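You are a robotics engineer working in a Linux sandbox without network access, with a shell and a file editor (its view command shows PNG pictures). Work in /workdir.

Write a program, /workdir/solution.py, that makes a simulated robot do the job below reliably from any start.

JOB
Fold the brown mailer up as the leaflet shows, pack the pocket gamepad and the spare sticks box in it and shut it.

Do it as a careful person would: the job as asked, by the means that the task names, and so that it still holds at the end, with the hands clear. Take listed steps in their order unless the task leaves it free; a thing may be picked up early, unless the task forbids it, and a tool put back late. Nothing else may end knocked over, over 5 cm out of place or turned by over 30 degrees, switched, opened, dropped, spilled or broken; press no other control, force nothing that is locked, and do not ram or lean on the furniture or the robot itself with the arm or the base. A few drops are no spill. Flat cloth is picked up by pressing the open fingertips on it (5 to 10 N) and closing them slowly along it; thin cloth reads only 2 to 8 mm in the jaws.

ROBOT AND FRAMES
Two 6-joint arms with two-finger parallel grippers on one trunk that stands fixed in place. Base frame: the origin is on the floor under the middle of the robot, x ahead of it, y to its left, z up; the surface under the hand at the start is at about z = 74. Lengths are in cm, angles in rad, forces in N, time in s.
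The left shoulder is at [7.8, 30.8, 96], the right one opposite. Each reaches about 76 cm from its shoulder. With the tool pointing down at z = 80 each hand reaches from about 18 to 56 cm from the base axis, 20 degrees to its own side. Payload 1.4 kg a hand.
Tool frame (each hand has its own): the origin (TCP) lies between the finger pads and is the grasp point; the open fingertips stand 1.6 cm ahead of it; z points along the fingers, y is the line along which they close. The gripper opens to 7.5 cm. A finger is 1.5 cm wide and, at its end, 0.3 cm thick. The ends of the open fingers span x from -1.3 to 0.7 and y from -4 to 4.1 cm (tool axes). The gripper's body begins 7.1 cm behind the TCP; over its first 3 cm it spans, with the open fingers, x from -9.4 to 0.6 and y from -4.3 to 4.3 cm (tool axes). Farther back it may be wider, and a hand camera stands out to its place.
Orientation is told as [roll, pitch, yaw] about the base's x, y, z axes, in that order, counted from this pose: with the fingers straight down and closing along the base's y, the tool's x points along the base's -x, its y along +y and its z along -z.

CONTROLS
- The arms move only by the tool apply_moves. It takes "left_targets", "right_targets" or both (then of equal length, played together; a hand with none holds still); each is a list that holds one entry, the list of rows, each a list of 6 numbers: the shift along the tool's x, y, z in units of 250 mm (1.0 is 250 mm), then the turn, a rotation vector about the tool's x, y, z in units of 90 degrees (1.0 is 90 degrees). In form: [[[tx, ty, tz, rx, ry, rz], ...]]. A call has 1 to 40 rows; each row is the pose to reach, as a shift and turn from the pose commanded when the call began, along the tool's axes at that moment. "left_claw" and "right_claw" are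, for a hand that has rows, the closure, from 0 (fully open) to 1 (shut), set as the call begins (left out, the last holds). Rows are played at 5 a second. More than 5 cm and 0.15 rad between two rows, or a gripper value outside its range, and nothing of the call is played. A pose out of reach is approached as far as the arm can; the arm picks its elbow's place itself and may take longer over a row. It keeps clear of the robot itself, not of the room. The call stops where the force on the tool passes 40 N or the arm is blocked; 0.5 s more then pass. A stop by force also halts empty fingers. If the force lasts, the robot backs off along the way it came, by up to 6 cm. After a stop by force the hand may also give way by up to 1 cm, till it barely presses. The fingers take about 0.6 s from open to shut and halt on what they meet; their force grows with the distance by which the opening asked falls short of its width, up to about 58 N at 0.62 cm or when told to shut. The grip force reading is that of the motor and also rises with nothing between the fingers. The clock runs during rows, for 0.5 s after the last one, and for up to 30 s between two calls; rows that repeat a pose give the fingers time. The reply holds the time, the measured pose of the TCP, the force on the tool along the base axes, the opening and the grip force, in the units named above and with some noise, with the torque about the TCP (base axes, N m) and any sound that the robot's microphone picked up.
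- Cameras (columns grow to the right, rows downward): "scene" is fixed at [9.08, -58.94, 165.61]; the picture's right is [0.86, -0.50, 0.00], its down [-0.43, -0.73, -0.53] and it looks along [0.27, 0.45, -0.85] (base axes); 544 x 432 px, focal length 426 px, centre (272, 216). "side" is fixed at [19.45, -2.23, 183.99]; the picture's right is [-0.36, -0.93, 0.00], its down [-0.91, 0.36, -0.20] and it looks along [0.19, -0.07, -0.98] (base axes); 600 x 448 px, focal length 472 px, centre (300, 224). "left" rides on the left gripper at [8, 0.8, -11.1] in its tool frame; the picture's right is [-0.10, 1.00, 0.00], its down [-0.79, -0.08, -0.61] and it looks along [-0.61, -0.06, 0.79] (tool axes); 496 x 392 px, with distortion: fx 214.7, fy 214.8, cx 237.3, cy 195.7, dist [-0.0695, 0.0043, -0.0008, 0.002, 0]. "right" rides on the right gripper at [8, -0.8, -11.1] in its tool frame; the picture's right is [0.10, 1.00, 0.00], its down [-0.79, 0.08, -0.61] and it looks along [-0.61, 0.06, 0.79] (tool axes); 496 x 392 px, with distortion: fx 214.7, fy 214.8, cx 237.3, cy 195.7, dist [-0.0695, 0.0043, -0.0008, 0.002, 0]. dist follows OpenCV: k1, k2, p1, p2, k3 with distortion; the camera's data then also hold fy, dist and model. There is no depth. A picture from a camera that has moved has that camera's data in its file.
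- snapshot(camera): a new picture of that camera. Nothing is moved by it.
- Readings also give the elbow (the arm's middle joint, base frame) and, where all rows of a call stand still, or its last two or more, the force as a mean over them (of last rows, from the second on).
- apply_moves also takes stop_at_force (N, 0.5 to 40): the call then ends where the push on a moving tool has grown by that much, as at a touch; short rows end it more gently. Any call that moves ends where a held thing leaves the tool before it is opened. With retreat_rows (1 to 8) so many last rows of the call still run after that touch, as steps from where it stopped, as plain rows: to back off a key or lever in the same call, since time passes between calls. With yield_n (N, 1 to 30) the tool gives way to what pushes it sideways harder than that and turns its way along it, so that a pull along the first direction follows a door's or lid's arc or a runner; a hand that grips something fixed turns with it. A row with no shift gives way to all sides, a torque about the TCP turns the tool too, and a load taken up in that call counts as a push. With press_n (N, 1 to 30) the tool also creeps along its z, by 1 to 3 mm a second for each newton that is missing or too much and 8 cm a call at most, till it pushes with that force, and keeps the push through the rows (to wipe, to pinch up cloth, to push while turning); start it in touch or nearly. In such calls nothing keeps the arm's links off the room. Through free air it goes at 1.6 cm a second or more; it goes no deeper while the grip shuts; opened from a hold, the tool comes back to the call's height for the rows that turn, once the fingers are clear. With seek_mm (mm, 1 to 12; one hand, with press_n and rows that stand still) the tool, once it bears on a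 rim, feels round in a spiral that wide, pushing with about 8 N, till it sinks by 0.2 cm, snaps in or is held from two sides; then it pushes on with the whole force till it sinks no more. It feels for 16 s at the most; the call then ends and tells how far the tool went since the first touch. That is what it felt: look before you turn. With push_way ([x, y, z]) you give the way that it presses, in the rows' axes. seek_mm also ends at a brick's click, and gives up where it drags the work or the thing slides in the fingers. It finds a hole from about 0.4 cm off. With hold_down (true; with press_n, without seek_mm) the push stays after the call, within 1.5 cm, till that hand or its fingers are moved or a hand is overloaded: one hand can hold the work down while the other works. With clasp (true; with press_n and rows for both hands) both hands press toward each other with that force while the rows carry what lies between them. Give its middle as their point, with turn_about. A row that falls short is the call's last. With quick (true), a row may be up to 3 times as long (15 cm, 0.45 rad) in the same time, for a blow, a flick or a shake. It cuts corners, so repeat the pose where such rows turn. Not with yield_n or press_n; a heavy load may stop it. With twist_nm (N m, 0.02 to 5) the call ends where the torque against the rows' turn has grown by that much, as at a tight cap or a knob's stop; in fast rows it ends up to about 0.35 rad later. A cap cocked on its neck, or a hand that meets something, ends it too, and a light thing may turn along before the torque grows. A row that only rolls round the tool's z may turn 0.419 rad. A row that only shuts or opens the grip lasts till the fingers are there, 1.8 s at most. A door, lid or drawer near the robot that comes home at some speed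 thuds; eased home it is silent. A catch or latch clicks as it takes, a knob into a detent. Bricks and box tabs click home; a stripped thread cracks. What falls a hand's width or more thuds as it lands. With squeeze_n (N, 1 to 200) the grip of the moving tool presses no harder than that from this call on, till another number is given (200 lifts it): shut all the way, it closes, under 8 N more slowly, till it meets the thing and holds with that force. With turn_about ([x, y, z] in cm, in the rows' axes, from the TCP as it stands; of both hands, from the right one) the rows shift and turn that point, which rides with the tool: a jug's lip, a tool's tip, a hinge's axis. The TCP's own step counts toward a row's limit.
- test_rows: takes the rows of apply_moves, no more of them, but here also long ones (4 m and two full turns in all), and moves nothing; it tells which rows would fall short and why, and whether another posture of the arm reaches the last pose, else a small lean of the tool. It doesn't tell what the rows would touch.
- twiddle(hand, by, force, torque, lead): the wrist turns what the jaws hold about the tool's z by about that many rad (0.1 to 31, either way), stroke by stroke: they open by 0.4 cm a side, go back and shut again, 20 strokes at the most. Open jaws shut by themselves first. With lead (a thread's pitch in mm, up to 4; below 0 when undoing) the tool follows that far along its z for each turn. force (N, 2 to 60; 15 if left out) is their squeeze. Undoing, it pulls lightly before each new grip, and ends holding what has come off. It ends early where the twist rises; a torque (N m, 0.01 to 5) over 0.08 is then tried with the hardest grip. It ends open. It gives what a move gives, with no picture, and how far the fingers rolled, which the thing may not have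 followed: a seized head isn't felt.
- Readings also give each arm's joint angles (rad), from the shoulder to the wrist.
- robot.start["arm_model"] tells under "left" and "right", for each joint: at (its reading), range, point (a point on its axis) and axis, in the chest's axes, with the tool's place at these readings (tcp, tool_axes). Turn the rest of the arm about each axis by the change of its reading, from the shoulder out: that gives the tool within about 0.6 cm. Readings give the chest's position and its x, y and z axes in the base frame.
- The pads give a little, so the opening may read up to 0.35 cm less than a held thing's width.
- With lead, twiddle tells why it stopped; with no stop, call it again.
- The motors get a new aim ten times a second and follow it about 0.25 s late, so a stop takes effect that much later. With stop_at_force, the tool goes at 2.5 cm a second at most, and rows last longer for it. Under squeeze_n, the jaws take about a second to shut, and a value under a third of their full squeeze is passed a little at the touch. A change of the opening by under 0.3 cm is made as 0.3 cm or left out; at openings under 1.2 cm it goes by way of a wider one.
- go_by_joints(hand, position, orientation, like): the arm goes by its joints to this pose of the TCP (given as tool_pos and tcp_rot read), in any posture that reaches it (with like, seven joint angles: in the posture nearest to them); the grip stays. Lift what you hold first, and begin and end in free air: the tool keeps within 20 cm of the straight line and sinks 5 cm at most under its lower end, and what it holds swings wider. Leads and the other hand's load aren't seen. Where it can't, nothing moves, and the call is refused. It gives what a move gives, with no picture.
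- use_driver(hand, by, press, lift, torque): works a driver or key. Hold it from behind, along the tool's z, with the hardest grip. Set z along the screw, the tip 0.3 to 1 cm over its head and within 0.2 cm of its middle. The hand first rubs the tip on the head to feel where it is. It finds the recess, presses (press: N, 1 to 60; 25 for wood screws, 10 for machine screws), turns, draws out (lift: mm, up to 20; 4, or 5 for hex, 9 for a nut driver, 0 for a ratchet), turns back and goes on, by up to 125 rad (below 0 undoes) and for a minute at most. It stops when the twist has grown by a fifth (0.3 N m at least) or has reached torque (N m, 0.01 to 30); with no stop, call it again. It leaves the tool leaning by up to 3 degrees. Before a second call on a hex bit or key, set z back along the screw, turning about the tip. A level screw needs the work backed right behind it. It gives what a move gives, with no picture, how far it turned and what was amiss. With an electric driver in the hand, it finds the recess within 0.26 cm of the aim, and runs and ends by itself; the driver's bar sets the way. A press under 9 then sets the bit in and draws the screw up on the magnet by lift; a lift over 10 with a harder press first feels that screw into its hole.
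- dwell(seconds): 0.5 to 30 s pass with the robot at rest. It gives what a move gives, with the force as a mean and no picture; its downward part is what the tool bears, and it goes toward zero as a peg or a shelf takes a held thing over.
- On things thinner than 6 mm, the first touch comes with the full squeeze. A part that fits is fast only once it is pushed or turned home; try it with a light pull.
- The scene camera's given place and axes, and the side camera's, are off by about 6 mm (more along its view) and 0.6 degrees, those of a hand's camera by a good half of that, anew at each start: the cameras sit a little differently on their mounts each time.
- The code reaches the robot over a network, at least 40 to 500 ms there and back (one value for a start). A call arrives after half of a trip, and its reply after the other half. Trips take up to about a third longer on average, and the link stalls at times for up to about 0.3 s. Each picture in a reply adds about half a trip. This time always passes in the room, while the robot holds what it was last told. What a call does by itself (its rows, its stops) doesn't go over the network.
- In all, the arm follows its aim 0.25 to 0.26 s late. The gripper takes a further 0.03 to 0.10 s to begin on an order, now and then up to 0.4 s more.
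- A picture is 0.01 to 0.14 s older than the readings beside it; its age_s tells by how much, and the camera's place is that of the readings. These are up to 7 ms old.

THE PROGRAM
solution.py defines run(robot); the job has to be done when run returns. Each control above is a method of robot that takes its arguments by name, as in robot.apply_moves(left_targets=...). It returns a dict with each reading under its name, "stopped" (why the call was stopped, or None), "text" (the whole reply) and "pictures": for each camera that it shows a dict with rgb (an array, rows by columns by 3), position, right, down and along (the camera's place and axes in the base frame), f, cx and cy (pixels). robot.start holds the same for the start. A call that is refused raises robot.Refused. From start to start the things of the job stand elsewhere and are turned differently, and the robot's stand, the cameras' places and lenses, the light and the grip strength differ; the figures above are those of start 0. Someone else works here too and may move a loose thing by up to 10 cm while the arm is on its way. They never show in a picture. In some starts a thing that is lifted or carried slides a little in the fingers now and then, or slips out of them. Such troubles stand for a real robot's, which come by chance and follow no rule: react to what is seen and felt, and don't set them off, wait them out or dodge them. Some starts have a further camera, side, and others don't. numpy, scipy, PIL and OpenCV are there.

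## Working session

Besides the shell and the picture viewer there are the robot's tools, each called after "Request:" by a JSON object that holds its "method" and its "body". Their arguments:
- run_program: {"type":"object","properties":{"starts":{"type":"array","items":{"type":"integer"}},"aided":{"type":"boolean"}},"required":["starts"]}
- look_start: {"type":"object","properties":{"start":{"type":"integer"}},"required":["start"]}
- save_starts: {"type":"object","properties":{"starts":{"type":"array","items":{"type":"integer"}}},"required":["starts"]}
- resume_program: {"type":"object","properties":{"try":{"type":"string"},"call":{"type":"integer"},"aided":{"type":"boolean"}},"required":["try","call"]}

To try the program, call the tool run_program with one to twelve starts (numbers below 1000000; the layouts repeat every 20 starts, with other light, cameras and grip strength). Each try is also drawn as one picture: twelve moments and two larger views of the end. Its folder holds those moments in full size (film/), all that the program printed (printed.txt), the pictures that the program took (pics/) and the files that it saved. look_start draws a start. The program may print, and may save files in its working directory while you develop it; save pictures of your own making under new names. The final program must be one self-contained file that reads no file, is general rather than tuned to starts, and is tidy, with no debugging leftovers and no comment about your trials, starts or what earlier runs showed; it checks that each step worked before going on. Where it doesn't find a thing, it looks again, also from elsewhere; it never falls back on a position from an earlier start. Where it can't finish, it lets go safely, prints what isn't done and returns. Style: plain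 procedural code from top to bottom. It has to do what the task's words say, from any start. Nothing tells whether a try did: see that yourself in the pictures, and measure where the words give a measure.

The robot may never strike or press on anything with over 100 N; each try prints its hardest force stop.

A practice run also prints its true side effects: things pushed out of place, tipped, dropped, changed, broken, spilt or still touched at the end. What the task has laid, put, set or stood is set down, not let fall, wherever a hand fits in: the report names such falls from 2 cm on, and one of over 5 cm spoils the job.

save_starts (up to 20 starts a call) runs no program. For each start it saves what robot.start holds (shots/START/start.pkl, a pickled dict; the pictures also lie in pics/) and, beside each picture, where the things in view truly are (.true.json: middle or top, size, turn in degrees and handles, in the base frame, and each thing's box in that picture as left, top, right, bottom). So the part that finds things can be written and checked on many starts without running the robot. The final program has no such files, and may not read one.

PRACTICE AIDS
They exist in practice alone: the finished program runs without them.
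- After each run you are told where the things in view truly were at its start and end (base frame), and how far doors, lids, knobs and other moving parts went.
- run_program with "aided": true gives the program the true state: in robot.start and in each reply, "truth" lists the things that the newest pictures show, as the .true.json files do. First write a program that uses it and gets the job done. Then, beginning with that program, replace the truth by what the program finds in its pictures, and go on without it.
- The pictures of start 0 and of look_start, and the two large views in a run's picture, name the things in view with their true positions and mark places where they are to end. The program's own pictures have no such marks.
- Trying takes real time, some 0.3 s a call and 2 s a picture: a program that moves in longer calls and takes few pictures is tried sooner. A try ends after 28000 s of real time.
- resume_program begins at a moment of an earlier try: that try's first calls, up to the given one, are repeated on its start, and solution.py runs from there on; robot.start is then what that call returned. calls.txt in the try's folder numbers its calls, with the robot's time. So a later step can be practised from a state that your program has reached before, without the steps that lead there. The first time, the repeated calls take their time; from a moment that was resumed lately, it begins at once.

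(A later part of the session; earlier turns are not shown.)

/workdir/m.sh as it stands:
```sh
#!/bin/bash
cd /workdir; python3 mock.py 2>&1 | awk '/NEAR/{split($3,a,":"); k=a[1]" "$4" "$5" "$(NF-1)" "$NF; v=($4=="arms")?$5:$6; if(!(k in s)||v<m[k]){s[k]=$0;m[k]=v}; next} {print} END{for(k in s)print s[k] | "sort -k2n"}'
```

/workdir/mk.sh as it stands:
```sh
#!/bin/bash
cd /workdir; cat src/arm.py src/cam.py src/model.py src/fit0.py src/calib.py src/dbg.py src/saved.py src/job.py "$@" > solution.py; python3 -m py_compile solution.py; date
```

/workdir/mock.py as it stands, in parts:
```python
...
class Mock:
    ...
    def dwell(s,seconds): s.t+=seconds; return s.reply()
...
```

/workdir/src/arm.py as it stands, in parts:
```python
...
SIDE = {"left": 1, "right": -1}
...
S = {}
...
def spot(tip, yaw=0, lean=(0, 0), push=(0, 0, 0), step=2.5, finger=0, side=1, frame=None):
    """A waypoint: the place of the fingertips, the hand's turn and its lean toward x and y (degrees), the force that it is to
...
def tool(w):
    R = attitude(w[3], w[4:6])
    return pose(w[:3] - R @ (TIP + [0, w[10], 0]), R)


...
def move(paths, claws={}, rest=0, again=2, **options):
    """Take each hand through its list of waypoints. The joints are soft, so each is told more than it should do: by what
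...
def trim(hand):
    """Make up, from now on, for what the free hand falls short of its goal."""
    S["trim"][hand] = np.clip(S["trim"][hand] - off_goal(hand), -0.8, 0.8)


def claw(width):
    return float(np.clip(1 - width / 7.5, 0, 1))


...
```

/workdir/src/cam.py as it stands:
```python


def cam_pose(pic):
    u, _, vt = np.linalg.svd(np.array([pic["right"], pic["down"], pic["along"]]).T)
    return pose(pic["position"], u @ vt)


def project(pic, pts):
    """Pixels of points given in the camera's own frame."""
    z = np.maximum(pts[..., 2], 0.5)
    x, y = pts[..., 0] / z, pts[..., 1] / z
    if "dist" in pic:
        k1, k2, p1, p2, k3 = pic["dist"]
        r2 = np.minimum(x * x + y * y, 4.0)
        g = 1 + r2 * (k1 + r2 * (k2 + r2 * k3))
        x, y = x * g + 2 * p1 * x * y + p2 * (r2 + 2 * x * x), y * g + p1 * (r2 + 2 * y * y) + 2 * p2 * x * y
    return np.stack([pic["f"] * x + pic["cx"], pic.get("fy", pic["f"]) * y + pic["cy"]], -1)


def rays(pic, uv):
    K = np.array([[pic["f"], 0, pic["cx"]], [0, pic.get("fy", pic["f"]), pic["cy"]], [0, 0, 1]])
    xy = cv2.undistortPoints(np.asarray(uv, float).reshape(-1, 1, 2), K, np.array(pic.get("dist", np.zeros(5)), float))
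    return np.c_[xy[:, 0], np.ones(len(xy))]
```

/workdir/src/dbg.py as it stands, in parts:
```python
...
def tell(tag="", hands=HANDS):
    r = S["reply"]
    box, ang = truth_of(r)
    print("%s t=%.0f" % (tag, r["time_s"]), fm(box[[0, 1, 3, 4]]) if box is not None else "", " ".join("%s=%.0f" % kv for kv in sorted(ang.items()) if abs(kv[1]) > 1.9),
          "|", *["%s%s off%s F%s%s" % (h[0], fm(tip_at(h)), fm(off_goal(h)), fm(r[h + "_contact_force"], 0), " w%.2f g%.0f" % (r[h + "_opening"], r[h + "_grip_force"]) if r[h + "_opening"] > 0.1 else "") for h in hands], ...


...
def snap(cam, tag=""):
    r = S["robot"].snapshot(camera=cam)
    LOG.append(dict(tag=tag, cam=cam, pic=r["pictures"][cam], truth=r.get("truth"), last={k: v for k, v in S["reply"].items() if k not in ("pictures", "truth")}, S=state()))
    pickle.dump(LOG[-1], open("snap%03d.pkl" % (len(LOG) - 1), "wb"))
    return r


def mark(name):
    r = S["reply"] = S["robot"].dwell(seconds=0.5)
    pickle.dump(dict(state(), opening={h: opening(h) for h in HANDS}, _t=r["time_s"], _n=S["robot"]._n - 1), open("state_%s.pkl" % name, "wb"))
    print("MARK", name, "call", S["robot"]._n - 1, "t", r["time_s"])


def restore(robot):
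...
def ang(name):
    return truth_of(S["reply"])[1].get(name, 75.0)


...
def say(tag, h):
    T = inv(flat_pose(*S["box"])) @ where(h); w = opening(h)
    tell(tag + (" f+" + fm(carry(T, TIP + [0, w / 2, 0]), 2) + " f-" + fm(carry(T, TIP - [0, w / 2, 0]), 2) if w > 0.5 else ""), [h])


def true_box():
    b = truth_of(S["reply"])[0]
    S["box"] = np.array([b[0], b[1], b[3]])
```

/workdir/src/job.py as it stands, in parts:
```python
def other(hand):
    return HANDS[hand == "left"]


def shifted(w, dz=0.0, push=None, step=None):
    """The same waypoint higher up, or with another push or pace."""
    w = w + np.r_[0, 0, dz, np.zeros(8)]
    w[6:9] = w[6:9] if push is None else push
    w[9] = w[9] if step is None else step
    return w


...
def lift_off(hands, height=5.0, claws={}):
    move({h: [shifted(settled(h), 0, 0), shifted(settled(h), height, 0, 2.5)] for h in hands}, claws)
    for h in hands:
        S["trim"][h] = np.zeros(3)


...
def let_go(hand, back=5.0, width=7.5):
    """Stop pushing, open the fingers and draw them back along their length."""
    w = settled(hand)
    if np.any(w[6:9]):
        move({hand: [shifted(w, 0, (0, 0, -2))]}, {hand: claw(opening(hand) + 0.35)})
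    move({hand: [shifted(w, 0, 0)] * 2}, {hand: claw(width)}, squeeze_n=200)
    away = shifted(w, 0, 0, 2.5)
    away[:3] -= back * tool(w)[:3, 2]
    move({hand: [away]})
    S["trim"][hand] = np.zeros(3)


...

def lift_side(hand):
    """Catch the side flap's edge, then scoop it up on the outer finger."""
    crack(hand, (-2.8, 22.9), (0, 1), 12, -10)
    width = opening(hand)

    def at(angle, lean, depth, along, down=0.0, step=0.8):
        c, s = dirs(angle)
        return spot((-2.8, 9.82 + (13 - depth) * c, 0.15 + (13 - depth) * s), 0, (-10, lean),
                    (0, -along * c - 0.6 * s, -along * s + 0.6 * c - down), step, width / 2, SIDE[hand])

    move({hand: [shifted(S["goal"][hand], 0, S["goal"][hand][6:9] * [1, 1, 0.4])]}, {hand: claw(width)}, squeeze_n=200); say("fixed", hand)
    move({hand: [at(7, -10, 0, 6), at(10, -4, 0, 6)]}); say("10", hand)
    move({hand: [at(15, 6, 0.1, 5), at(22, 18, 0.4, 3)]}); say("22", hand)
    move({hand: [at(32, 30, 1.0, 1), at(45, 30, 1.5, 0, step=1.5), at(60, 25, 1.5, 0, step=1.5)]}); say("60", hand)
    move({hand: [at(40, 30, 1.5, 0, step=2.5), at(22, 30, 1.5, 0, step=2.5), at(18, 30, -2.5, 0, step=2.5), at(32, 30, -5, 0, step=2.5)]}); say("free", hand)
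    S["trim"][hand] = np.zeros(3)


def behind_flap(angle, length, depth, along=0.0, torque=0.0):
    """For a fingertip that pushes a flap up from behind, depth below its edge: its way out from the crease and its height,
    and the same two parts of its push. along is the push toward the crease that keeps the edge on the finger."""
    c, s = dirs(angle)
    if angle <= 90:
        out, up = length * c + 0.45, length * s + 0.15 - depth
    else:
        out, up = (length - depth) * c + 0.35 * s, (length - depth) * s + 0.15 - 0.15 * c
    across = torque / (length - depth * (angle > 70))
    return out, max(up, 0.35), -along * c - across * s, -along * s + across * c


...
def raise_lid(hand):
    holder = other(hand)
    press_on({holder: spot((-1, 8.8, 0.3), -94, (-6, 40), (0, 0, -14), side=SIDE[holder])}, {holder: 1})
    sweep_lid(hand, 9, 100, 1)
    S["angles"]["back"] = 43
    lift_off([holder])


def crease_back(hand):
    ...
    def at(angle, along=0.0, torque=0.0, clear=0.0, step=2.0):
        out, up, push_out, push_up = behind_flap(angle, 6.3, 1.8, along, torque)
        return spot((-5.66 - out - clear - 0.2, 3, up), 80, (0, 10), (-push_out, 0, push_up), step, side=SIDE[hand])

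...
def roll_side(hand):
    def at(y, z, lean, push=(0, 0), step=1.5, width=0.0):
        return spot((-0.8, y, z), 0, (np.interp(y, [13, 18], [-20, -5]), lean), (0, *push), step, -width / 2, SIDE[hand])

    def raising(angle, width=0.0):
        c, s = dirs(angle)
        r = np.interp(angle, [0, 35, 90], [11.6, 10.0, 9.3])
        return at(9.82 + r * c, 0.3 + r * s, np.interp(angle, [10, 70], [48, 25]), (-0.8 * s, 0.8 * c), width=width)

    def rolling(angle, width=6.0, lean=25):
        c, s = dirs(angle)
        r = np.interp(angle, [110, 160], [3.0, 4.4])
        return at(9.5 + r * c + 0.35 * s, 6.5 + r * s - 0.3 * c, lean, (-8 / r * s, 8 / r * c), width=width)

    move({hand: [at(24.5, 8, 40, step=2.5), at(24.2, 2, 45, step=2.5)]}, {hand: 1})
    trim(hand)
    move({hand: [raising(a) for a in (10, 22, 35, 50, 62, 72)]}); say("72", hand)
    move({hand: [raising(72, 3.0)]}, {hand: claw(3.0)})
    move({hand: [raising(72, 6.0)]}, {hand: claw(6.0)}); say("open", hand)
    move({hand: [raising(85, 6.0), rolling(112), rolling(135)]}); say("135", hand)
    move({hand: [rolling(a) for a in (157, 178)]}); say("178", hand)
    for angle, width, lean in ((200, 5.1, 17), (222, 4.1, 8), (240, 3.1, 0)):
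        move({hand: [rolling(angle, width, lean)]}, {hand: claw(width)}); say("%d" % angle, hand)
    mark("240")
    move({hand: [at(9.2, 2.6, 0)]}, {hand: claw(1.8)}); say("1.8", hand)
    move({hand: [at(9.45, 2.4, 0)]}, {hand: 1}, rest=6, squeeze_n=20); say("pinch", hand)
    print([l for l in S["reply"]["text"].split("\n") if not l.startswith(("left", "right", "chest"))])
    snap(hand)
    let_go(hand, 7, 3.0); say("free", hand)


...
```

```bash
cd /workdir && for i in 21 22 23 28; do d=$(ls -d runs/$(printf %03d $i)_* | head -1); echo == $i; cut -c1-200 $d/printed.txt | head -17; done; sed -n '/^def crack_wall/,$p' runs/028*/solution.py | cut -c1-220
```

```text
== 21
down t=49 (32.8,-0.5,3.0,0.0)  | l(17.3,14.9,0.9) off(-0.3,0.1,-0.1) F(-1,1,1) r(-0.3,-3.2,0.4) off(-0.3,-0.2,-0.1) F(-0,-1,23)
push t=51 (32.9,-0.6,2.0,0.0)  | l(17.5,13.9,0.2) off(-0.1,-0.4,0.0) F(-1,5,-0)
arc 5 t=52 (32.9,-0.6,2.0,0.0)  | l(17.5,14.0,0.2) off(-0.1,-0.3,-0.4) F(0,4,-3)
arc 10 t=53 (32.9,-0.6,2.0,0.0) wingL=6 | l(17.6,14.0,0.8) off(-0.0,-0.2,-0.3) F(1,3,-2)
arc 50 t=56 (32.9,-0.6,2.0,0.0)  | l(18.0,11.3,4.2) off(0.4,-1.1,-0.1) F(-3,2,-0)
free t=57 (32.9,-0.6,2.0,0.0)  | l(17.5,15.8,3.6) off(-0.1,0.3,-0.4) F(8,-2,-1)
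push t=60 (32.9,-0.6,2.0,0.0)  | l(17.4,14.0,0.1) off(-0.3,1.4,-0.0) F(-5,5,0)
arc 5 t=61 (32.9,-0.6,2.0,0.0) wingL=1 | l(17.4,14.0,0.2) off(-0.3,1.4,-0.5) F(1,2,-2)
arc 10 t=62 (32.9,-0.6,2.0,0.0) wingL=4 | l(17.4,14.0,0.4) off(-0.3,1.5,-0.7) F(0,3,-2)
arc 50 t=65 (32.9,-0.6,2.0,0.0)  | l(17.6,11.1,3.8) off(0.0,0.5,-0.5) F(-4,2,-1)
free t=66 (32.9,-0.6,2.0,0.0)  | l(17.4,15.7,3.7) off(-0.2,0.2,-0.3) F(8,-3,-0)
== 22
mat wing -0.0 lid -0.0 back 0.0 (17.05,14.25,-0.01) off (-0.27,0.03,-0.01) (-1,1,8) yaw 3 lag (0.2,2.5,1.3,-1.3,0.5,0.4)
push wing 0.9 lid -0.0 back 0.0 (16.74,14.12,0.13) off (-0.34,0.00,0.13) (-6,7,-0) yaw 2 lag (1.9,-0.4,-1.6,-2.9,-3.9,1.5)
arc 3 wing 3.5 lid -0.0 back 0.0 (16.75,14.22,0.34) off (-0.32,0.02,0.05) (-6,6,-1) yaw 2 lag (1.1,-1.0,-1.2,-2.1,-3.2,0.9)
arc 6 wing 5.6 lid -0.0 back 0.0 (16.78,14.10,0.56) off (-0.29,-0.08,-0.01) (-5,4,-1) yaw 2 lag (1.0,-1.3,-0.9,-2.2,-2.8,0.8)
arc 9 wing 5.9 lid -0.0 back 0.0 (16.83,14.08,0.64) off (-0.24,-0.07,-0.21) (1,4,-1) yaw 2 lag (1.0,-1.4,-1.0,-1.6,-2.7,0.9)
arc 12 wing 6.0 lid -0.0 back 0.0 (16.78,14.09,0.63) off (-0.29,-0.00,-0.50) (-0,3,-2) yaw 2 lag (1.0,-1.6,-1.3,-1.2,-2.5,1.0)
arc 16 wing 7.9 lid -0.0 back 0.1 (16.86,14.05,0.89) off (-0.22,0.06,-0.61) (-2,3,-3) yaw 2 lag (1.2,-1.6,-1.5,-0.7,-2.3,1.3)
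arc 20 wing 9.2 lid -0.0 back 1.3 (16.86,14.05,1.24) off (-0.21,0.17,-0.61) (-0,4,-3) yaw 2 lag (1.4,-1.4,-1.8,-0.4,-2.4,1.3)
arc 30 wing -0.0 lid 0.3 back 0.0 (16.83,12.11,2.47) off (-0.19,-1.37,-0.24) (0,0,-1) yaw 2 lag (0.3,-1.4,-0.8,-0.3,-0.9,1.0)
free wing -0.0 lid 0.2 back 0.0 (16.86,15.65,3.56) off (-0.21,0.24,-0.44) (6,-2,-2) yaw 2 lag (-0.0,-0.9,-0.4,1.2,0.7,-0.3)
mat wing -0.0 lid 0.2 back 0.0 (16.96,14.60,0.09) off (-0.12,0.10,0.09) (-0,0,7) yaw 2 lag (-0.2,2.7,1.3,-0.7,1.2,-0.6)
push wing 0.0 lid -0.0 back 0.0 (16.93,12.66,0.55) off (-0.09,-1.45,0.55) (1,0,-3) yaw 2 lag (0.9,-0.5,-0.7,-1.8,-2.1,1.0)
arc 3 wing 0.0 lid -0.0 back 0.0 (16.96,11.42,0.92) off (-0.02,-2.77,0.64) (4,-1,-1) yaw 2 lag (-0.4,-0.9,-0.7,0.4,-0.5,0.0)
arc 6 wing 0.0 lid -0.0 back 0.0 (16.96,11.57,1.03) off (-0.02,-2.61,0.46) (-2,-1,-2) yaw 2 lag (-0.3,-1.1,-0.7,0.5,0.2,-0.0)
arc 9 wing 0.0 lid -0.0 back 0.0 (17.05,11.67,1.13) off (0.06,-2.46,0.28) (-1,0,-2) yaw 2 lag (-0.2,-1.4,-0.5,0.6,0.4,0.0)
free wing 0.0 lid -0.0 back 0.0 (17.09,15.24,3.88) off (0.03,-0.16,-0.12) (-1,-0,-1) yaw 2 lag (-0.4,-1.0,-0.6,0.9,0.6,-0.2)
MARK wing call 19 t 70.9
== 23
over out(11.84,11.61,0.99) in(4.37,11.55,1.43) t=48 (32.8,-0.5,3.0,0.0)  | l(4.4,11.6,1.4) off(-0.2,-0.1,0.1) F(0,1,2) w7.49 g0
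down out(11.72,11.57,-0.10) in(4.31,11.55,0.28) t=51 (32.8,-0.5,3.0,0.0)  | l(4.3,11.5,0.3) off(-0.3,-0.1,-0.0) F(-4,-2,28) w7.42 g0
squeeze out(11.68,11.62,-0.09) in(4.72,11.60,0.18) t=53 (32.8,-0.5,2.0,0.0)  | l(4.6,11.6,0.2) off(0.1,0.0,-0.1) F(0,-0,22) w6.96 g6
roll 2 out(11.64,11.51,0.09) in(4.68,11.50,0.25) t=54 (32.8,-0.5,2.0,0.0) back=1 backL=1 | l(4.7,11.5,0.2) off(0.1,-0.1,-0.1) F(4,-2,23) w6.96 g6
roll 0 out(11.66,11.57,0.25) in(4.73,11.54,0.22) t=56 (32.8,-0.5,2.0,0.0) back=3 backL=2 | l(4.7,11.5,0.2) off(0.1,-0.1,-0.1) F(4,-2,23) w6.93 g12
roll -3 out(11.52,11.64,0.51) in(4.63,11.61,0.17) t=57 (32.8,-0.5,2.0,0.0) back=5 backL=5 | l(4.6,11.6,0.2) off(0.0,0.0,-0.1) F(4,-3,23) w6.90 g11
roll -8 out(11.50,11.62,1.15) in(4.71,11.58,0.21) t=58 (32.8,-0.5,2.0,0.0) back=10 backL=9 | l(4.6,11.6,0.2) off(0.1,-0.0,-0.1) F(4,-1,25) w6.86 g9
roll -15 out(11.32,11.57,1.93) in(4.71,11.53,0.21) t=58 (32.8,-0.5,2.0,0.0) back=16 backL=14 | l(4.6,11.5,0.2) off(0.1,-0.1,-0.1) F(4,-2,23) w6.83 g7
roll -25 out(10.76,11.56,3.11) in(4.69,11.52,0.28) t=60 (32.8,-0.5,2.0,1.0) back=28 backL=18 | l(4.6,11.5,0.2) off(0.0,-0.1,-0.1) F(4,-2,23) w6.70 g9
roll -35 out(9.99,11.52,4.07) in(4.65,11.46,0.32) t=62 (32.8,-0.5,2.0,1.0) back=39 backL=20 frontL=1 outerL=1 | l(4.5,11.5,0.2) off(-0.1,-0.2,-0.1) F(1,-1,23) w6.53 g7
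roll -45 out(9.10,11.70,4.34) in(5.18,11.57,0.23) t=64 (32.4,-0.6,2.0,2.0) back=45 backL=17 frontL=2 outerL=2 | l(4.7,11.6,-0.2) off(0.2,-0.0,-0.5) F(-0,-1,24) w5.68 g4
MARK a call 15 t 65.3
== 28
down f+(5.14,-11.17,0.22) f-(11.69,-11.61,-0.10) t=50 (32.9,-0.7,3.0,0.0)  | r(5.1,-11.2,0.2) off(-0.3,-0.2,-0.0) F(-3,-0,19) w6.57 g0
squeeze f+(5.98,-11.23,0.26) f-(11.74,-11.62,-0.01) t=52 (32.9,-0.7,3.0,0.0)  | r(5.6,-11.2,0.3) off(0.1,-0.2,0.0) F(-3,-3,16) w5.78 g8
seat f+(6.63,-11.29,0.17) f-(11.63,-11.62,-0.10) t=54 (32.9,-0.7,2.0,0.0)  | r(6.3,-11.3,0.2) off(0.3,-0.0,-0.1) F(-2,0,20) w5.02 g18
lift f+(7.10,-11.07,0.52) f-(8.25,-11.16,1.21) t=58 (32.9,-0.7,3.0,0.0) backL=1 wingR=1 | r(5.2,-10.9,-0.6) off(-0.8,0.3,-0.9) F(1,0,11) w1.35 g0
free f+(5.23,-11.25,4.44) f-(6.99,-11.39,5.54) t=61 (32.9,-0.7,3.0,0.0) backL=1 | r(3.7,-11.1,3.5) off(-0.2,0.1,-0.2) F(2,2,-4) w2.08 g0
def crack_wall(hand, end, angle, holder=None):
    """Pinch a wall's ear by its edges and tip the wall up with it. end is 1 for the back wall and -1 for the front."""
    def astride(x, y, tilt, width, force=14):
        return spot((x, y, 0.25), -90 + 4 * end, (end * tilt, 0), (0, 0, -force), finger=-end * width / 2, side=SIDE[hand])

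    spots = {hand: astride(5.45 * end, 11.0, 2.0, 6.6)}
    if holder is not None:
        spots[other(hand)] = holder
    press_on(spots, {hand: claw(6.6), other(hand): 1}); say("down", hand)
    move({hand: [astride(5.45 * end, 11.0, 2.4, 6.6)]}, {hand: 1}, rest=3, squeeze_n=12); say("squeeze", hand)
    width = opening(hand)
    if width < 5.1:
        return False
    x, y, _ = carry(inv(flat_pose(*S["box"])) @ where(hand), TIP + [0, -end * SIDE[hand] * width / 2, 0])
    y *= SIDE[hand]
    S["trim"][hand] = np.zeros(3)
    move({hand: [astride(x, y, 3.6, width)]}); say("seat", hand)
    move({hand: [astride(x, y, a, width) for a in np.r_[2.5:-6:-1.2, -7:-angle:-3, -angle]]}); say("lift", hand)
    width = opening(hand)
    up = S["goal"][hand]
    move({hand: [shifted(up, 0, 0)]}, {hand: claw(width + 0.7)}, rest=1, squeeze_n=200)
    away = shifted(up, 0, 0)
    away[:3] -= 4 * tool(up)[:3, 2]
    move({hand: [away]}); say("free", hand)
    return width > 5.1


def run(robot):
    restore(robot)
    h = "right"
    ok = crack_wall(h, 1, 32, holding("left"))
    snap(h)
    if not ok or ang("back") < 7:
        return
    mark("cracked")
    def behind(a, r=12.8, y=12.6, d=1.7, step=2.0):
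        c, s = dirs(a)
        return spot((5.66 + r * c, y, max(r * s - d * c, 0.7)), 0, (0, 47), step=step, side=-1)
    a0 = ang("back")
    move({h: [spot((14, 17, 9), -30, (0, 25), side=-1), spot((18.2, 17.5, 5), 0, (0, 47), side=-1), behind(a0, y=15, d=1.2), behind(a0, d=2.0, step=0.8)]}, {h: 1}); say("under", h)
    snap(h)
    for a in (20, 35, 50, 65, 80, 90):
        move({h: [behind(a)]}); say("sweep %d" % a, h)
    snap(h); snap("scene")
    mark("up")
    move({h: [behind(a, step=3) for a in (75, 60, 45)] + [behind(38, y=17)]}); say("free", h)
    mark("a")
```

```bash
cd /workdir && python3 - <<'EOF'
s=open('src/job.py').read()
a=s.index('def lift_side'); b=s.index('def behind_flap')
s=s[:a]+'''def backed(w, distance):
    """The same waypoint, drawn back along the fingers."""
    w = shifted(w, 0, 0, 2.5)
    w[:3] -= distance * tool(w)[:3, 2]
    return w


def on_front(hand, lift=0.0, force=0.0):
    return spot((-5.85, 3.5, 3.0 + 1.3 * lift), -90, (0, 30 + 5 * lift), (0, 0, -force), 1.0, side=SIDE[hand])


def grip_front(hand):
    move({hand: [backed(on_front(hand), 7)]}, {hand: claw(4.5)})
    trim(hand)
    move({hand: [on_front(hand)]})
    move({hand: [on_front(hand)]}, {hand: 1}, rest=3); say("gripped", hand)


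'''+s[b:]
a=s.index('    move({hand: [at(24.5, 8, 40, step=2.5)'); b=s.index('    move({hand: [raising(72, 3.0)]}')
s=s[:a]+'''    holder = other(hand)
    move({hand: [at(25, 8, 40, step=2.5), at(25, 2, 48, step=2.5)], holder: [on_front(holder), on_front(holder, 1)]}, {hand: 1}); tell("tipped")
    trim(hand)
    move({hand: [at(24.5, 0.7, 48), at(21.6, 0.7, 48), raising(12)]}); say("under", hand)
    move({holder: [on_front(holder), on_front(holder, 0, 8)], hand: [raising(16), raising(22)]}); tell("down")
    move({hand: [raising(a) for a in (35, 50, 62, 72)]}); say("72", hand)
'''+s[b:]
s=s.replace('''    away = shifted(w, 0, 0, 2.5)
    away[:3] -= back * tool(w)[:3, 2]
    move({hand: [away]})
''','''    move({hand: [backed(w, back)]})
''')
open('src/job.py','w').write(s)
EOF
cat > src/e15.py <<'EOF'


def look(tag):
    snap("scene"); S["reply"] = S["robot"].dwell(seconds=0.5); tell(tag)


def run(robot):
    restore(robot)
    lift_off(["right"], 9)
    move({"left": [spot((-2, 22, 12), 0, (-10, 10)), spot((-4, 16, 10), -90, (-4, 31))],
          "right": [spot((-2, 22, 12), 0, (-10, 10), side=-1), spot((-1, 22, 8), 0, (-10, 20), side=-1)]})
    true_box()
    grip_front("left"); true_box()
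    mark("held")
    roll_side("right")
    let_go("left", 7, 4.5)
    move({"left": [spot((-2, 22, 12), -90, (-4, 20))], "right": [spot((-2, 22, 12), 0, (-20, 10), side=-1)]})
    look("side"); true_box()
    mark("side")
EOF
./mk.sh src/e15.py; ./m.sh
```

```text
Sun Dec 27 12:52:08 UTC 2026
mock ok: time 47 calls 32
  NEAR 6 grip_front:675<run:856 left card 0.2 f1-1 front
  NEAR 8 roll_side:800<run:858 left card 0.1 f1-1 front
```

Request:
{"method": "resume_program", "body": {"try": "037_start12", "call": 182, "aided": true}}

```text
start 12: the program ran to its end; ended at 471 s after 30 calls; force stops 0; side effects: none; picture: runs/041_start12/film.png
truly, at the start (base frame, cm): brown mailer middle [32.8, -0.5, 74.1], turned -87.0 degrees; pocket gamepad middle [43.8, 21.8, 74.8], turned -158.0 degrees; brown mailer inside top [33.2, -0.5, 74.3], turned -87.0 degrees; spare sticks box middle [45.4, -32.0, 75.0], turned -119.0 degrees; brown mailer right wall top middle [33.5, -17.0, 74.1], turned to 0.0 degrees (shut 90.0, open 0.0); brown mailer right inner wall middle [33.6, -20.4, 74.1], turned to 0.0 degrees (shut 90.0, open 0.0); brown mailer left wall top middle [32.0, 15.9, 74.1], turned to 0.0 degrees (shut 90.0, open 0.0); brown mailer right outer wall middle [33.3, -13.5, 74.1], turned to -0.0 degrees (shut 90.0, open 0.0); brown mailer left inner wall middle [31.9, 19.4, 74.1], turned to 0.0 degrees (shut 90.0, open 0.0); brown mailer left outer wall middle [32.2, 12.5, 74.1], turned to -0.0 degrees (shut 90.0, open 0.0); brown mailer left back ear middle [40.9, 11.8, 74.1], turned to 0.0 degrees (shut 90.0, open 0.0); brown mailer right back ear middle [41.9, -12.1, 74.1], turned to 0.0 degrees (shut 90.0, open 0.0); brown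 mailer right front ear middle [24.6, -12.9, 74.1], turned to -0.0 degrees (shut 90.0, open 0.0); brown mailer left front ear middle [23.6, 11.1, 74.1], turned to -0.0 degrees (shut 90.0, open 0.0); brown mailer left lid wing middle [49.8, 11.3, 74.1], turned to 0.0 degrees (shut 90.0, open 0.0); brown mailer right lid wing middle [50.7, -10.8, 74.1], turned to 0.0 degrees (shut 90.0, open 0.0)
truly, at the end (base frame, cm): brown mailer middle [38.9, -2.1, 74.1], turned -86.0 degrees; pocket gamepad middle [46.8, 22.3, 74.8], turned -158.0 degrees; brown mailer inside top [39.3, -2.1, 74.3], turned -86.0 degrees; spare sticks box middle [45.4, -32.0, 75.0], turned -119.0 degrees; brown mailer right wall top middle [39.8, -15.9, 79.4], turned to 34.4 degrees (shut 90.0, open 0.0); brown mailer left inner wall middle [37.7, 17.5, 75.4], turned to 21.8 degrees (shut 90.0, open 0.0); brown mailer right inner wall middle [39.6, -13.2, 81.2], turned to 66.6 degrees (shut 90.0, open 0.0); brown mailer left wall top middle [37.9, 14.3, 74.2], turned to 1.0 degrees (shut 90.0, open 0.0); brown mailer left lid wing middle [45.8, 9.3, 85.8], turned to 9.7 degrees (shut 90.0, open 0.0); brown mailer right outer wall middle [39.7, -13.9, 76.6], turned to 50.8 degrees (shut 90.0, open 0.0); brown mailer right lid wing middle [47.6, -12.6, 85.8], turned to 1.0 degrees (shut 90.0, open 0.0); brown mailer left front ear middle [34.8, 7.5, 77.4], turned to 82.2 degrees (shut 90.0, open 0.0); brown mailer left outer wall middle [38.1, 10.8, 74.2], turned to 0.5 degrees (shut 90.0, open 0.0); brown mailer right front ear middle [36.0, -12.1, 77.4], turned to 84.5 degrees (shut 90.0, open 0.0); brown mailer left back ear middle [42.1, 7.8, 77.6], turned to 84.8 degrees (shut 90.0, open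 0.0); brown mailer right back ear middle [43.3, -11.5, 77.6], turned to 86.5 degrees (shut 90.0, open 0.0)
truly, parts that move: brown mailer right wall top turns from 90 (shut) to 0 (open) degrees: 0 at the start, -0.1 to 69.1 on the way, 34.4 at the end; brown mailer right inner wall turns from 90 (shut) to 0 (open) degrees: 0 at the start, 0 to 118.7 on the way, 66.6 at the end; brown mailer left wall top turns from 90 (shut) to 0 (open) degrees: 0 at the start, 0 to 1 on the way, 1 at the end; brown mailer right outer wall turns from 90 (shut) to 0 (open) degrees: -0 at the start, -0 to 90.5 on the way, 50.8 at the end; brown mailer left inner wall turns from 90 (shut) to 0 (open) degrees: 0 at the start, 0 to 21.8 on the way, 21.8 at the end; brown mailer left outer wall turns from 90 (shut) to 0 (open) degrees: -0 at the start, -0 to 3.9 on the way, 0.5 at the end; brown mailer left back ear turns from 90 (shut) to 0 (open) degrees: 0 at the start, 0 to 84.9 on the way, 84.8 at the end; brown mailer right back ear turns from 90 (shut) to 0 (open) degrees: 0 at the start, 0 to 99.5 on the way, 86.5 at the end
=9 outerR=19 topR=10 | l(-5.8,3.7,3.1) off(0.0,0.2,0.1) F(-1,2,13) w0.23 g59 r(-0.8,-19.8,4.2) off(-0.0,-0.2,-0.0) F(4,-3,-3)
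72 t=443 (38.8,-2.1,4.0,0.0) back=77 backL=85 backR=86 front=90 frontL=82 frontR=88 innerR=5 outerR=69 topR=6 | r(-0.7,-12.6,9.5) off(0.1,0.2,0.2) F(6,-2,-1)
open f+(-0.88,-12.43,9.48) f-(-0.39,-17.86,6.95) t=446 (38.8,-2.1,4.0,0.0) back=77 backL=85 backR=86 front=90 frontL=82 frontR=88 innerR=4 outerR=72 topR=5 | r(-0.9,-12.4,9.5) off(-0.1,0.3,0.1) F(-0,1,1) w6.01 g0
135 f+(-1.12,-7.64,8.77) f-(-0.74,-13.14,6.46) t=448 (38.8,-2.1,4.0,0.0) back=77 backL=85 backR=92 front=90 frontL=82 frontR=90 innerR=13 outerR=90 topR=34 | r(-1.1,-7.6,8.8) off(-0.3,-0.5,-0.6) F(-3,-4,2) w5.97 g0
178 f+(-0.97,-5.92,6.57) f-(-0.63,-11.46,4.27) t=449 (38.8,-2.1,4.0,0.0) back=78 backL=85 backR=100 front=90 frontL=82 frontR=90 innerR=31 outerR=90 topR=69 | r(-1.0,-5.9,6.6) off(-0.1,-0.8,-0.4) F(-2,-3,6) w6.01 g0
200 f+(-0.91,-5.07,5.32) f-(-0.66,-9.97,3.86) t=450 (38.8,-2.1,4.0,0.0) back=78 backL=85 backR=98 front=90 frontL=82 frontR=90 innerR=54 outerR=90 topR=62 | r(-0.9,-5.1,5.3) off(-0.1,0.2,0.0) F(0,-1,3) w5.12 g0
222 f+(-0.79,-5.93,3.92) f-(-0.69,-9.89,3.37) t=452 (38.8,-2.1,4.0,0.0) back=78 backL=85 backR=90 front=90 frontL=82 frontR=89 innerR=78 outerR=89 topR=61 | r(-0.8,-5.9,3.9) off(0.0,0.1,0.1) F(-2,0,4) w3.99 g0
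240 f+(-0.73,-6.63,3.25) f-(-0.72,-9.77,3.23) t=453 (38.8,-2.1,4.0,0.0) back=78 backL=85 backR=89 front=90 frontL=82 frontR=90 innerR=99 outerR=89 topR=54 | r(-0.7,-6.6,3.2) off(0.1,0.4,0.4) F(-1,-0,4) w3.14 g1
MARK 240 call 18 t 454.6
1.8 f+(-0.67,-7.77,3.24) f-(-0.67,-9.59,3.21) t=456 (38.8,-2.1,4.0,0.0) back=78 backL=85 backR=89 front=90 frontL=82 frontR=90 innerR=112 outerR=90 topR=52 | r(-0.7,-8.7,3.2) off(0.1,0.5,0.6) F(3,3,2) w1.82 g13
pinch f+(-0.65,-8.06,3.17) f-(-0.65,-9.55,3.15) t=458 (38.8,-2.1,4.0,0.0) back=79 backL=85 backR=90 front=90 frontL=82 frontR=90 innerR=116 outerR=90 topR=53 | r(-0.7,-8.8,3.2) off(0.1,0.7,0.8) F(-2,-1,5) w1.49 g16
['time_s: 458.5']
free f+(-3.02,-7.44,8.80) f-(-3.03,-10.41,8.82) t=462 (38.8,-2.1,4.0,0.0) back=79 backL=85 backR=87 front=90 frontL=82 frontR=87 innerR=68 outerR=55 topR=35 | r(-3.0,-8.9,8.8) off(0.1,0.0,-0.2) F(0,-1,-2) w2.97 g0
side t=470 (38.9,-2.1,4.0,0.0) backL=85 backR=86 frontL=82 frontR=84 innerL=22 innerR=67 outerR=51 topR=34 wingL=10 | l(-1.8,21.9,11.9) off(0.2,-0.1,-0.1) F(-1,-0,-2) w4.55 g0 r(-1.8,-21.9,12.1) off(0.2,0.1,0.1) F(1,1,-2) w2.97 g0
MARK side call 30 t 470.9
```

```bash
cd /workdir && head -12 runs/041_start12/printed.txt | cut -c1-250 | sed 's/backL=8. //; s/frontL=8. //; s/ wingL=10//; s/ innerL=19//'
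```

```text
gripped t=434 (38.5,-2.7,3.0,0.0) back=78 backR=86 front=90 frontR=84 | l(-5.6,3.4,3.1) off(0.3,-0.1,0.1) F(-1,1,2) w0.23 g59
MARK held call 6 t 435.4
tipped t=437 (38.7,-2.5,3.0,5.0) back=78 front=87 frontR=84 innerL=21 outerL=4 | l(-5.7,3.8,4.3) off(0.1,0.3,-0.0) F(1,-3,-1) w0.23 g59 r(-0.7,-25.1,1.9) off(0.1,-0.1,-0.1) F(2,0,0)
under t=439 (38.8,-2.2,4.0,5.0) back=78 backR=86 front=87 frontR=84 innerR=5 outerL=4 outerR=7 topR=5 | r(-0.9,-20.8,3.0) off(-0.1,-0.2,0.4) F(2,-4,-2)
down t=441 (38.8,-2.1,4.0,0.0) back=77 backR=86 front=90 frontR=84 innerR=9 outerR=19 topR=10 | l(-5.8,3.7,3.1) off(0.0,0.2,0.1) F(-1,2,13) w0.23 g59 r(-0.8,-19.8,4.2) off(-0.0,-0.2,-0.0) F(4,-3,-3)
72 t=443 (38.8,-2.1,4.0,0.0) back=77 backR=86 front=90 frontR=88 innerR=5 outerR=69 topR=6 | r(-0.7,-12.6,9.5) off(0.1,0.2,0.2) F(6,-2,-1)
open f+(-0.88,-12.43,9.48) f-(-0.39,-17.86,6.95) t=446 (38.8,-2.1,4.0,0.0) back=77 backR=86 front=90 frontR=88 innerR=4 outerR=72 topR=5 | r(-0.9,-12.4,9.5) off(-0.1,0.3,0.1) F(-0,1,1) w6.01 g0
135 f+(-1.12,-7.64,8.77) f-(-0.74,-13.14,6.46) t=448 (38.8,-2.1,4.0,0.0) back=77 backR=92 front=90 frontR=90 innerR=13 outerR=90 topR=34 | r(-1.1,-7.6,8.8) off(-0.3,-0.5,-0.6) F(-3,-4,2) w5.97 g0
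178 f+(-0.97,-5.92,6.57) f-(-0.63,-11.46,4.27) t=449 (38.8,-2.1,4.0,0.0) back=78 backR=100 front=90 frontR=90 innerR=31 outerR=90 topR=69 | r(-1.0,-5.9,6.6) off(-0.1,-0.8,-0.4) F(-2,-3,6) w6.01 g0
200 f+(-0.91,-5.07,5.32) f-(-0.66,-9.97,3.86) t=450 (38.8,-2.1,4.0,0.0) back=78 backR=98 front=90 frontR=90 innerR=54 outerR=90 topR=62 | r(-0.9,-5.1,5.3) off(-0.1,0.2,0.0) F(0,-1,3) w5.12 g0
222 f+(-0.79,-5.93,3.92) f-(-0.69,-9.89,3.37) t=452 (38.8,-2.1,4.0,0.0) back=78 backR=90 front=90 frontR=89 innerR=78 outerR=89 topR=61 | r(-0.8,-5.9,3.9) off(0.0,0.1,0.1) F(-2,0,4) w3.99 g0
240 f+(-0.73,-6.63,3.25) f-(-0.72,-9.77,3.23) t=453 (38.8,-2.1,4.0,0.0) back=78 backR=89 front=90 frontR=90 innerR=99 outerR=89 topR=54 | r(-0.7,-6.6,3.2) off(0.1,0.4,0.4) F(-1,-0,4) w3.14 g1
```

```bash
cd /workdir && cat src/model.py | head -60; grep -hE "^(142|held|1[2-9][0-9]) " runs/03[4-6]_*/printed.txt | cut -c1-200
```

```text
# The mailer's own frame: origin under the middle of its floor, x toward the lid, y to the left, z up.
CARD = 0.3


def make_panels():
    """name: (parent, a point on the crease, the way out from the crease, outline in the flat blank)."""
    P = {"floor": (None, (0, 0), (1, 0), [(-5.66, -9.82), (5.66, -9.82), (5.66, 9.82), (-5.66, 9.82)])}
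    for n, e in (("front", -1), ("back", 1)):
        P[n] = ("floor", (5.66 * e, 0), (e, 0), [(5.66 * e, -9.5), (11.95 * e, -9.5), (11.95 * e, 9.5), (5.66 * e, 9.5)])
    P["lid"] = ("back", (11.95, 0), (1, 0), [(11.95, -8.67), (22.95, -8.67), (22.95, 8.67), (11.95, 8.67)])
    half = [(22.95, 8.2), (26.5, 8.2), (27.55, 7.92), (28.32, 7.15), (28.6, 6.1)]
    P["tuck"] = ("lid", (22.95, 0), (1, 0), half + [(x, -y) for x, y in half[::-1]])
    for n, s in (("L", 1), ("R", -1)):
        for wall, e in (("front", -1), ("back", 1)):
            ear = [(6.0, 9.5), (6.0, 14.3), (6.4, 14.7), (10.1, 14.7), (11.5, 12.3), (11.7, 9.5)]
            P[wall + n] = (wall, (0, 9.5 * s), (0, s), [(x * e, y * s) for x, y in ear])
        for kind, parent, y0, y1, x0, x1 in (("outer", "floor", 9.82, 16.13, 5.8, 5.8), ("top", "outer" + n, 16.13, 16.8, 5.4, 5.35),
                                             ("inner", "top" + n, 16.8, 22.9, 5.35, 5.05)):
            P[kind + n] = (parent, (0, y0 * s), (0, s), [(-x0, y0 * s), (-x1, y1 * s), (x1, y1 * s), (x0, y0 * s)])
        wing = [(12.25, 8.67), (12.45, 9.6), (12.9, 10.6), (14.3, 12.25), (16.9, 14.1), (20.3, 14.1), (22.2, 8.67)]
        P["wing" + n] = ("lid", (0, 8.67 * s), (0, s), [(x, y * s) for x, y in wing])
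    return P


PANELS = make_panels()
CREASES = [n for n in PANELS if n != "floor"]


def frames(angles):
    """Where each panel of the flat blank goes with the creases at these angles (degrees)."""
    F = {"floor": np.eye(4)}
    for n in CREASES:
        parent, at, out, _ = PANELS[n]
        R = expm(np.array([out[1], -out[0], 0.0]) * np.radians(angles.get(n, 0.0)))
        p = np.array([at[0], at[1], CARD / 2])
        F[n] = F[parent] @ pose(p - R @ p, R)
    return F


def make_edges(gap=0.6):
    """Points along the cut edges: panel, place in the flat blank, and the way out of the card."""
    rows = []
    for k, (n, (_, _, _, outline)) in enumerate(PANELS.items()):
        pts = np.array(outline, float)
        lines = [(a, b, pts.mean(0), 1) for a, b in zip(pts[:-1], pts[1:])]
        if n == "floor":
            lines = [(np.array([1.9 * e, y * s]), np.array([4.05 * e, y * s]), np.array([3 * e, 9.17 * s]), -1)
                     for e in (1, -1) for s in (1, -1) for y in (8.93,)]
        elif n in ("back", "lid") or n[:3] == "top":
            lines = []
        elif n == "front":
            arc = [np.array([-11.95 + 1.1 * np.cos(a), 1.1 * np.sin(a)]) for a in np.radians([-75, -37, 0, 37, 75])]
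            lines = [(np.array([-11.95, 1.3 * s]), np.array([-11.95, 9.4 * s]), pts.mean(0), 1) for s in (1, -1)]
            lines += [(a, b, np.array([-11.95, 0]), -1) for a, b in zip(arc[:-1], arc[1:])]
        elif n[:5] == "outer":
            lines = [lines[0], lines[2]]
        elif n[:5] == "inner":
            y = pts[1, 1]
held t=103 (31.2,-2.3,-2.0,0.0) back=95 frontL=1 lid=8 outerL=1 tuck=-1 wingR=1 | r(3.3,-9.7,14.1) off(-0.2,0.0,-0.3) F(4,-0,1)
136 t=177 (35.9,-1.2,0.0,0.0) frontL=1 frontR=1 innerL=1 lid=6 topL=-1 tuck=-1 wingR=1 | r(-4.8,-9.5,10.0) off(-0.2,0.2,-0.3) F(5,2,0)
172 t=179 (35.8,-1.2,0.0,0.0) backL=-5 backR=-5 front=7 frontR=1 innerL=1 lid=54 topL=-1 wingR=11 | r(-7.0,-9.5,2.6) off(1.7,0.2,0.3) F(3,-2,8)
held t=190 (35.8,-1.2,0.0,0.0) backL=-11 backR=-11 front=6 frontR=1 innerL=1 lid=52 topL=-1 wingR=10 | r(-7.2,-9.5,2.5) off(1.4,0.2,0.2) F(3,-1,6)
142 t=182 (36.4,-1.3,3.0,0.0) back=41 front=99 frontL=1 frontR=1 | r(-5.0,-4.7,5.1) off(-2.5,-0.7,2.1) F(-18,-11,17)
held t=192 (36.5,-1.3,3.0,0.0) back=41 front=100 frontL=1 frontR=1 | r(-5.0,-4.7,5.1) off(-2.4,-0.7,2.1) F(-14,-7,16)
147 t=223 (36.6,-1.5,3.0,0.0) backL=-2 backR=-2 frontL=1 frontR=1 innerL=1 lid=15 topL=-1 tuck=-1 wingR=1 | r(-6.0,-9.9,8.2) off(0.4,-0.1,0.0) F(2,-0,2)
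held t=234 (36.6,-1.5,3.0,0.0) backL=-6 backR=-6 frontL=1 frontR=1 innerL=1 lid=13 topL=-1 tuck=-1 wingR=1 | r(-6.0,-9.9,8.2) off(0.3,-0.1,0.0) F(4,0,1)
135 t=256 (36.9,-1.8,3.0,0.0) back=70 backL=-1 backR=131 front=57 frontL=1 frontR=1 topL=-1 wingR=1 | r(3.4,-7.7,3.5) off(0.3,-0.1,0.0) F(-0,-1,2)
135 t=267 (36.9,-1.8,3.0,0.0) back=70 backL=-1 backR=71 front=45 frontL=1 frontR=-1 topL=-1 wingR=1 | r(-3.2,-6.4,4.4) off(-0.2,1.2,0.9) F(3,0,-2)
135 t=294 (37.1,-1.6,3.0,0.0) back=70 backL=129 backR=71 front=46 frontL=1 frontR=-1 innerL=1 topL=-1 | l(3.5,7.5,3.8) off(0.5,-0.1,0.3) F(-2,2,2)
135 t=305 (37.1,-1.6,3.0,0.0) back=70 backL=70 backR=71 front=46 frontL=1 frontR=-1 innerL=1 topL=-1 | l(-4.0,7.3,3.5) off(-0.9,-0.4,-0.0) F(-1,1,0)
142 t=218 (37.1,-2.4,4.0,0.0) back=41 front=138 frontL=-4 frontR=-4 innerL=21 | r(-2.3,-3.5,3.3) off(0.2,-0.5,0.3) F(-8,-4,9)
held t=249 (37.1,-2.4,4.0,0.0) back=41 front=139 frontL=-8 frontR=-8 innerL=21 | r(-2.2,-3.5,3.3) off(0.3,-0.5,0.2) F(-5,-2,8)
147 t=280 (37.4,-2.7,3.0,0.0) backL=-20 front=83 innerL=19 lid=12 | r(-6.0,-9.4,8.8) off(0.3,0.4,0.6) F(5,1,2)
held t=311 (37.4,-2.7,3.0,0.0) backL=-20 front=83 innerL=19 lid=10 | r(-6.2,-9.4,8.8) off(0.1,0.4,0.6) F(3,0,0)
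135 t=337 (37.5,-2.9,3.0,0.0) back=70 backL=-9 backR=132 front=83 | r(3.4,-7.6,3.6) off(0.3,0.1,0.1) F(1,-1,2)
135 t=347 (37.6,-2.9,4.0,1.0) back=70 backL=-9 backR=71 front=102 frontR=20 outerR=-2 | r(-6.0,-9.1,2.7) off(-2.9,-1.6,-0.8) F(0,-4,1)
135 t=373 (38.0,-2.9,5.0,0.0) back=70 backL=128 backR=71 front=83 frontR=8 innerL=19 | l(3.5,7.6,3.5) off(0.4,-0.0,-0.0) F(-1,2,1)
135 t=384 (38.1,-3.0,5.0,0.0) back=70 backL=70 backR=71 front=100 frontL=20 frontR=7 innerL=19 | l(-6.1,9.3,2.6) off(-3.1,1.4,-0.9) F(-6,5,2)
130 t=412 (39.0,-2.7,0.0,0.0) back=70 backL=69 backR=71 front=78 frontL=8 frontR=7 | l(-1.0,6.0,9.9) off(-0.2,-0.9,-0.2) F(-2,2,0)
178 t=413 (39.0,-2.7,0.0,0.0) back=70 backL=69 backR=71 front=78 frontL=8 frontR=7 | l(-1.5,5.6,6.3) off(-0.7,0.4,-0.7) F(0,-0,2)
```

```bash
cd /workdir && python3 - <<'EOF'
s=open('src/job.py').read()
a=s.index('def on_front'); b=s.index('def behind_flap')
s=s[:a]+'''def on_lid(hand, lift=0.0, force=0.0, x=5.5):
    return spot((x, 7.8 + lift, 11.5 + 1.5 * lift), -90, (-1, 50 + 5 * lift), (0, 0, -force), 1.0, side=SIDE[hand])


def grip_lid(hand):
    move({hand: [backed(on_lid(hand, x=7), 10)]}, {hand: 0})
    trim(hand)
    move({hand: [shifted(on_lid(hand, x=7), step=2.5)]})
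    move({hand: [on_lid(hand, x=6.0)]}, {hand: claw(2.5)}); say("closing", hand)
    move({hand: [on_lid(hand)]}, {hand: 1}, rest=3); say("gripped", hand)
    move({hand: [on_lid(hand, force=5)]}); say("held", hand)
    S["angles"]["back"] = 90


def right_front(hand):
    """Tip the front wall inward, so that it comes to rest as upright as it can."""
    at = lambda x, z, push=0, step=2.5: spot((x, 8, z), 0, (-15, 10), (push, 0, 0), step, side=SIDE[hand])
    move({hand: [at(-10.5, 10), at(-10.5, 4.5), at(-6.6, 4.5, 1.5, 1.0)]}, {hand: 1}, rest=2); say("front in", hand)
    move({hand: [at(-10, 4.5), at(-10, 10)]})


'''+s[b:]
s=s.replace("on_front(holder), on_front(holder, 1)","on_lid(holder), on_lid(holder, 1)").replace("on_front(holder), on_front(holder, 0, 8)","on_lid(holder), on_lid(holder, 0, 5)")
s=s.replace("return spot((-0.8, y, z), 0, (np.interp(y, [13, 18], [-20, -5]), lean)","return spot((-1.2, y, z), 0, (np.interp(y, [13, 18], [-23, -8]), lean)")
s=s.replace('''    snap(hand)
    let_go(hand, 7, 3.0); say("free", hand)
''','''    snap(hand)
''')
open('src/job.py','w').write(s)
EOF
cat > src/e15.py <<'EOF'


def look(tag):
    snap("scene"); S["reply"] = S["robot"].dwell(seconds=0.5); tell(tag)


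def run(robot):
    restore(robot)
    lift_off(["right"], 9)
    move({"left": [spot((3, 22, 15), 0, (-10, 20)), spot((7, 19, 19), -90, (-4, 45))],
          "right": [spot((-2, 22, 12), 0, (-10, 10), side=-1), spot((-1, 22, 8), 0, (-10, 20), side=-1)]})
    true_box()
    grip_lid("left"); true_box()
    mark("held")
    roll_side("right")
    mark("pinched")
    if ang("topR") > 80:
        let_go("right", 7, 3.0); say("free", "right")
        let_go("left", 10)
        move({"right": [spot((-2, 22, 12), 0, (-20, 10), side=-1)]})
        look("side"); true_box()
        mark("side")
EOF
./mk.sh src/e15.py; ./m.sh
```

```text
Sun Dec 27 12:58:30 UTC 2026
mock ok: time 39 calls 26
  NEAR 6 grip_lid:675<run:865 left card 0.1 f2+1 tuck
  NEAR 7 grip_lid:676<run:865 left card 0.1 f1+1 wingL
  NEAR 11 roll_side:812<run:867 left card 0.1 f1+1 wingL
  NEAR 17 roll_side:818<run:867 right card 0.6 f2-1 wingR
```

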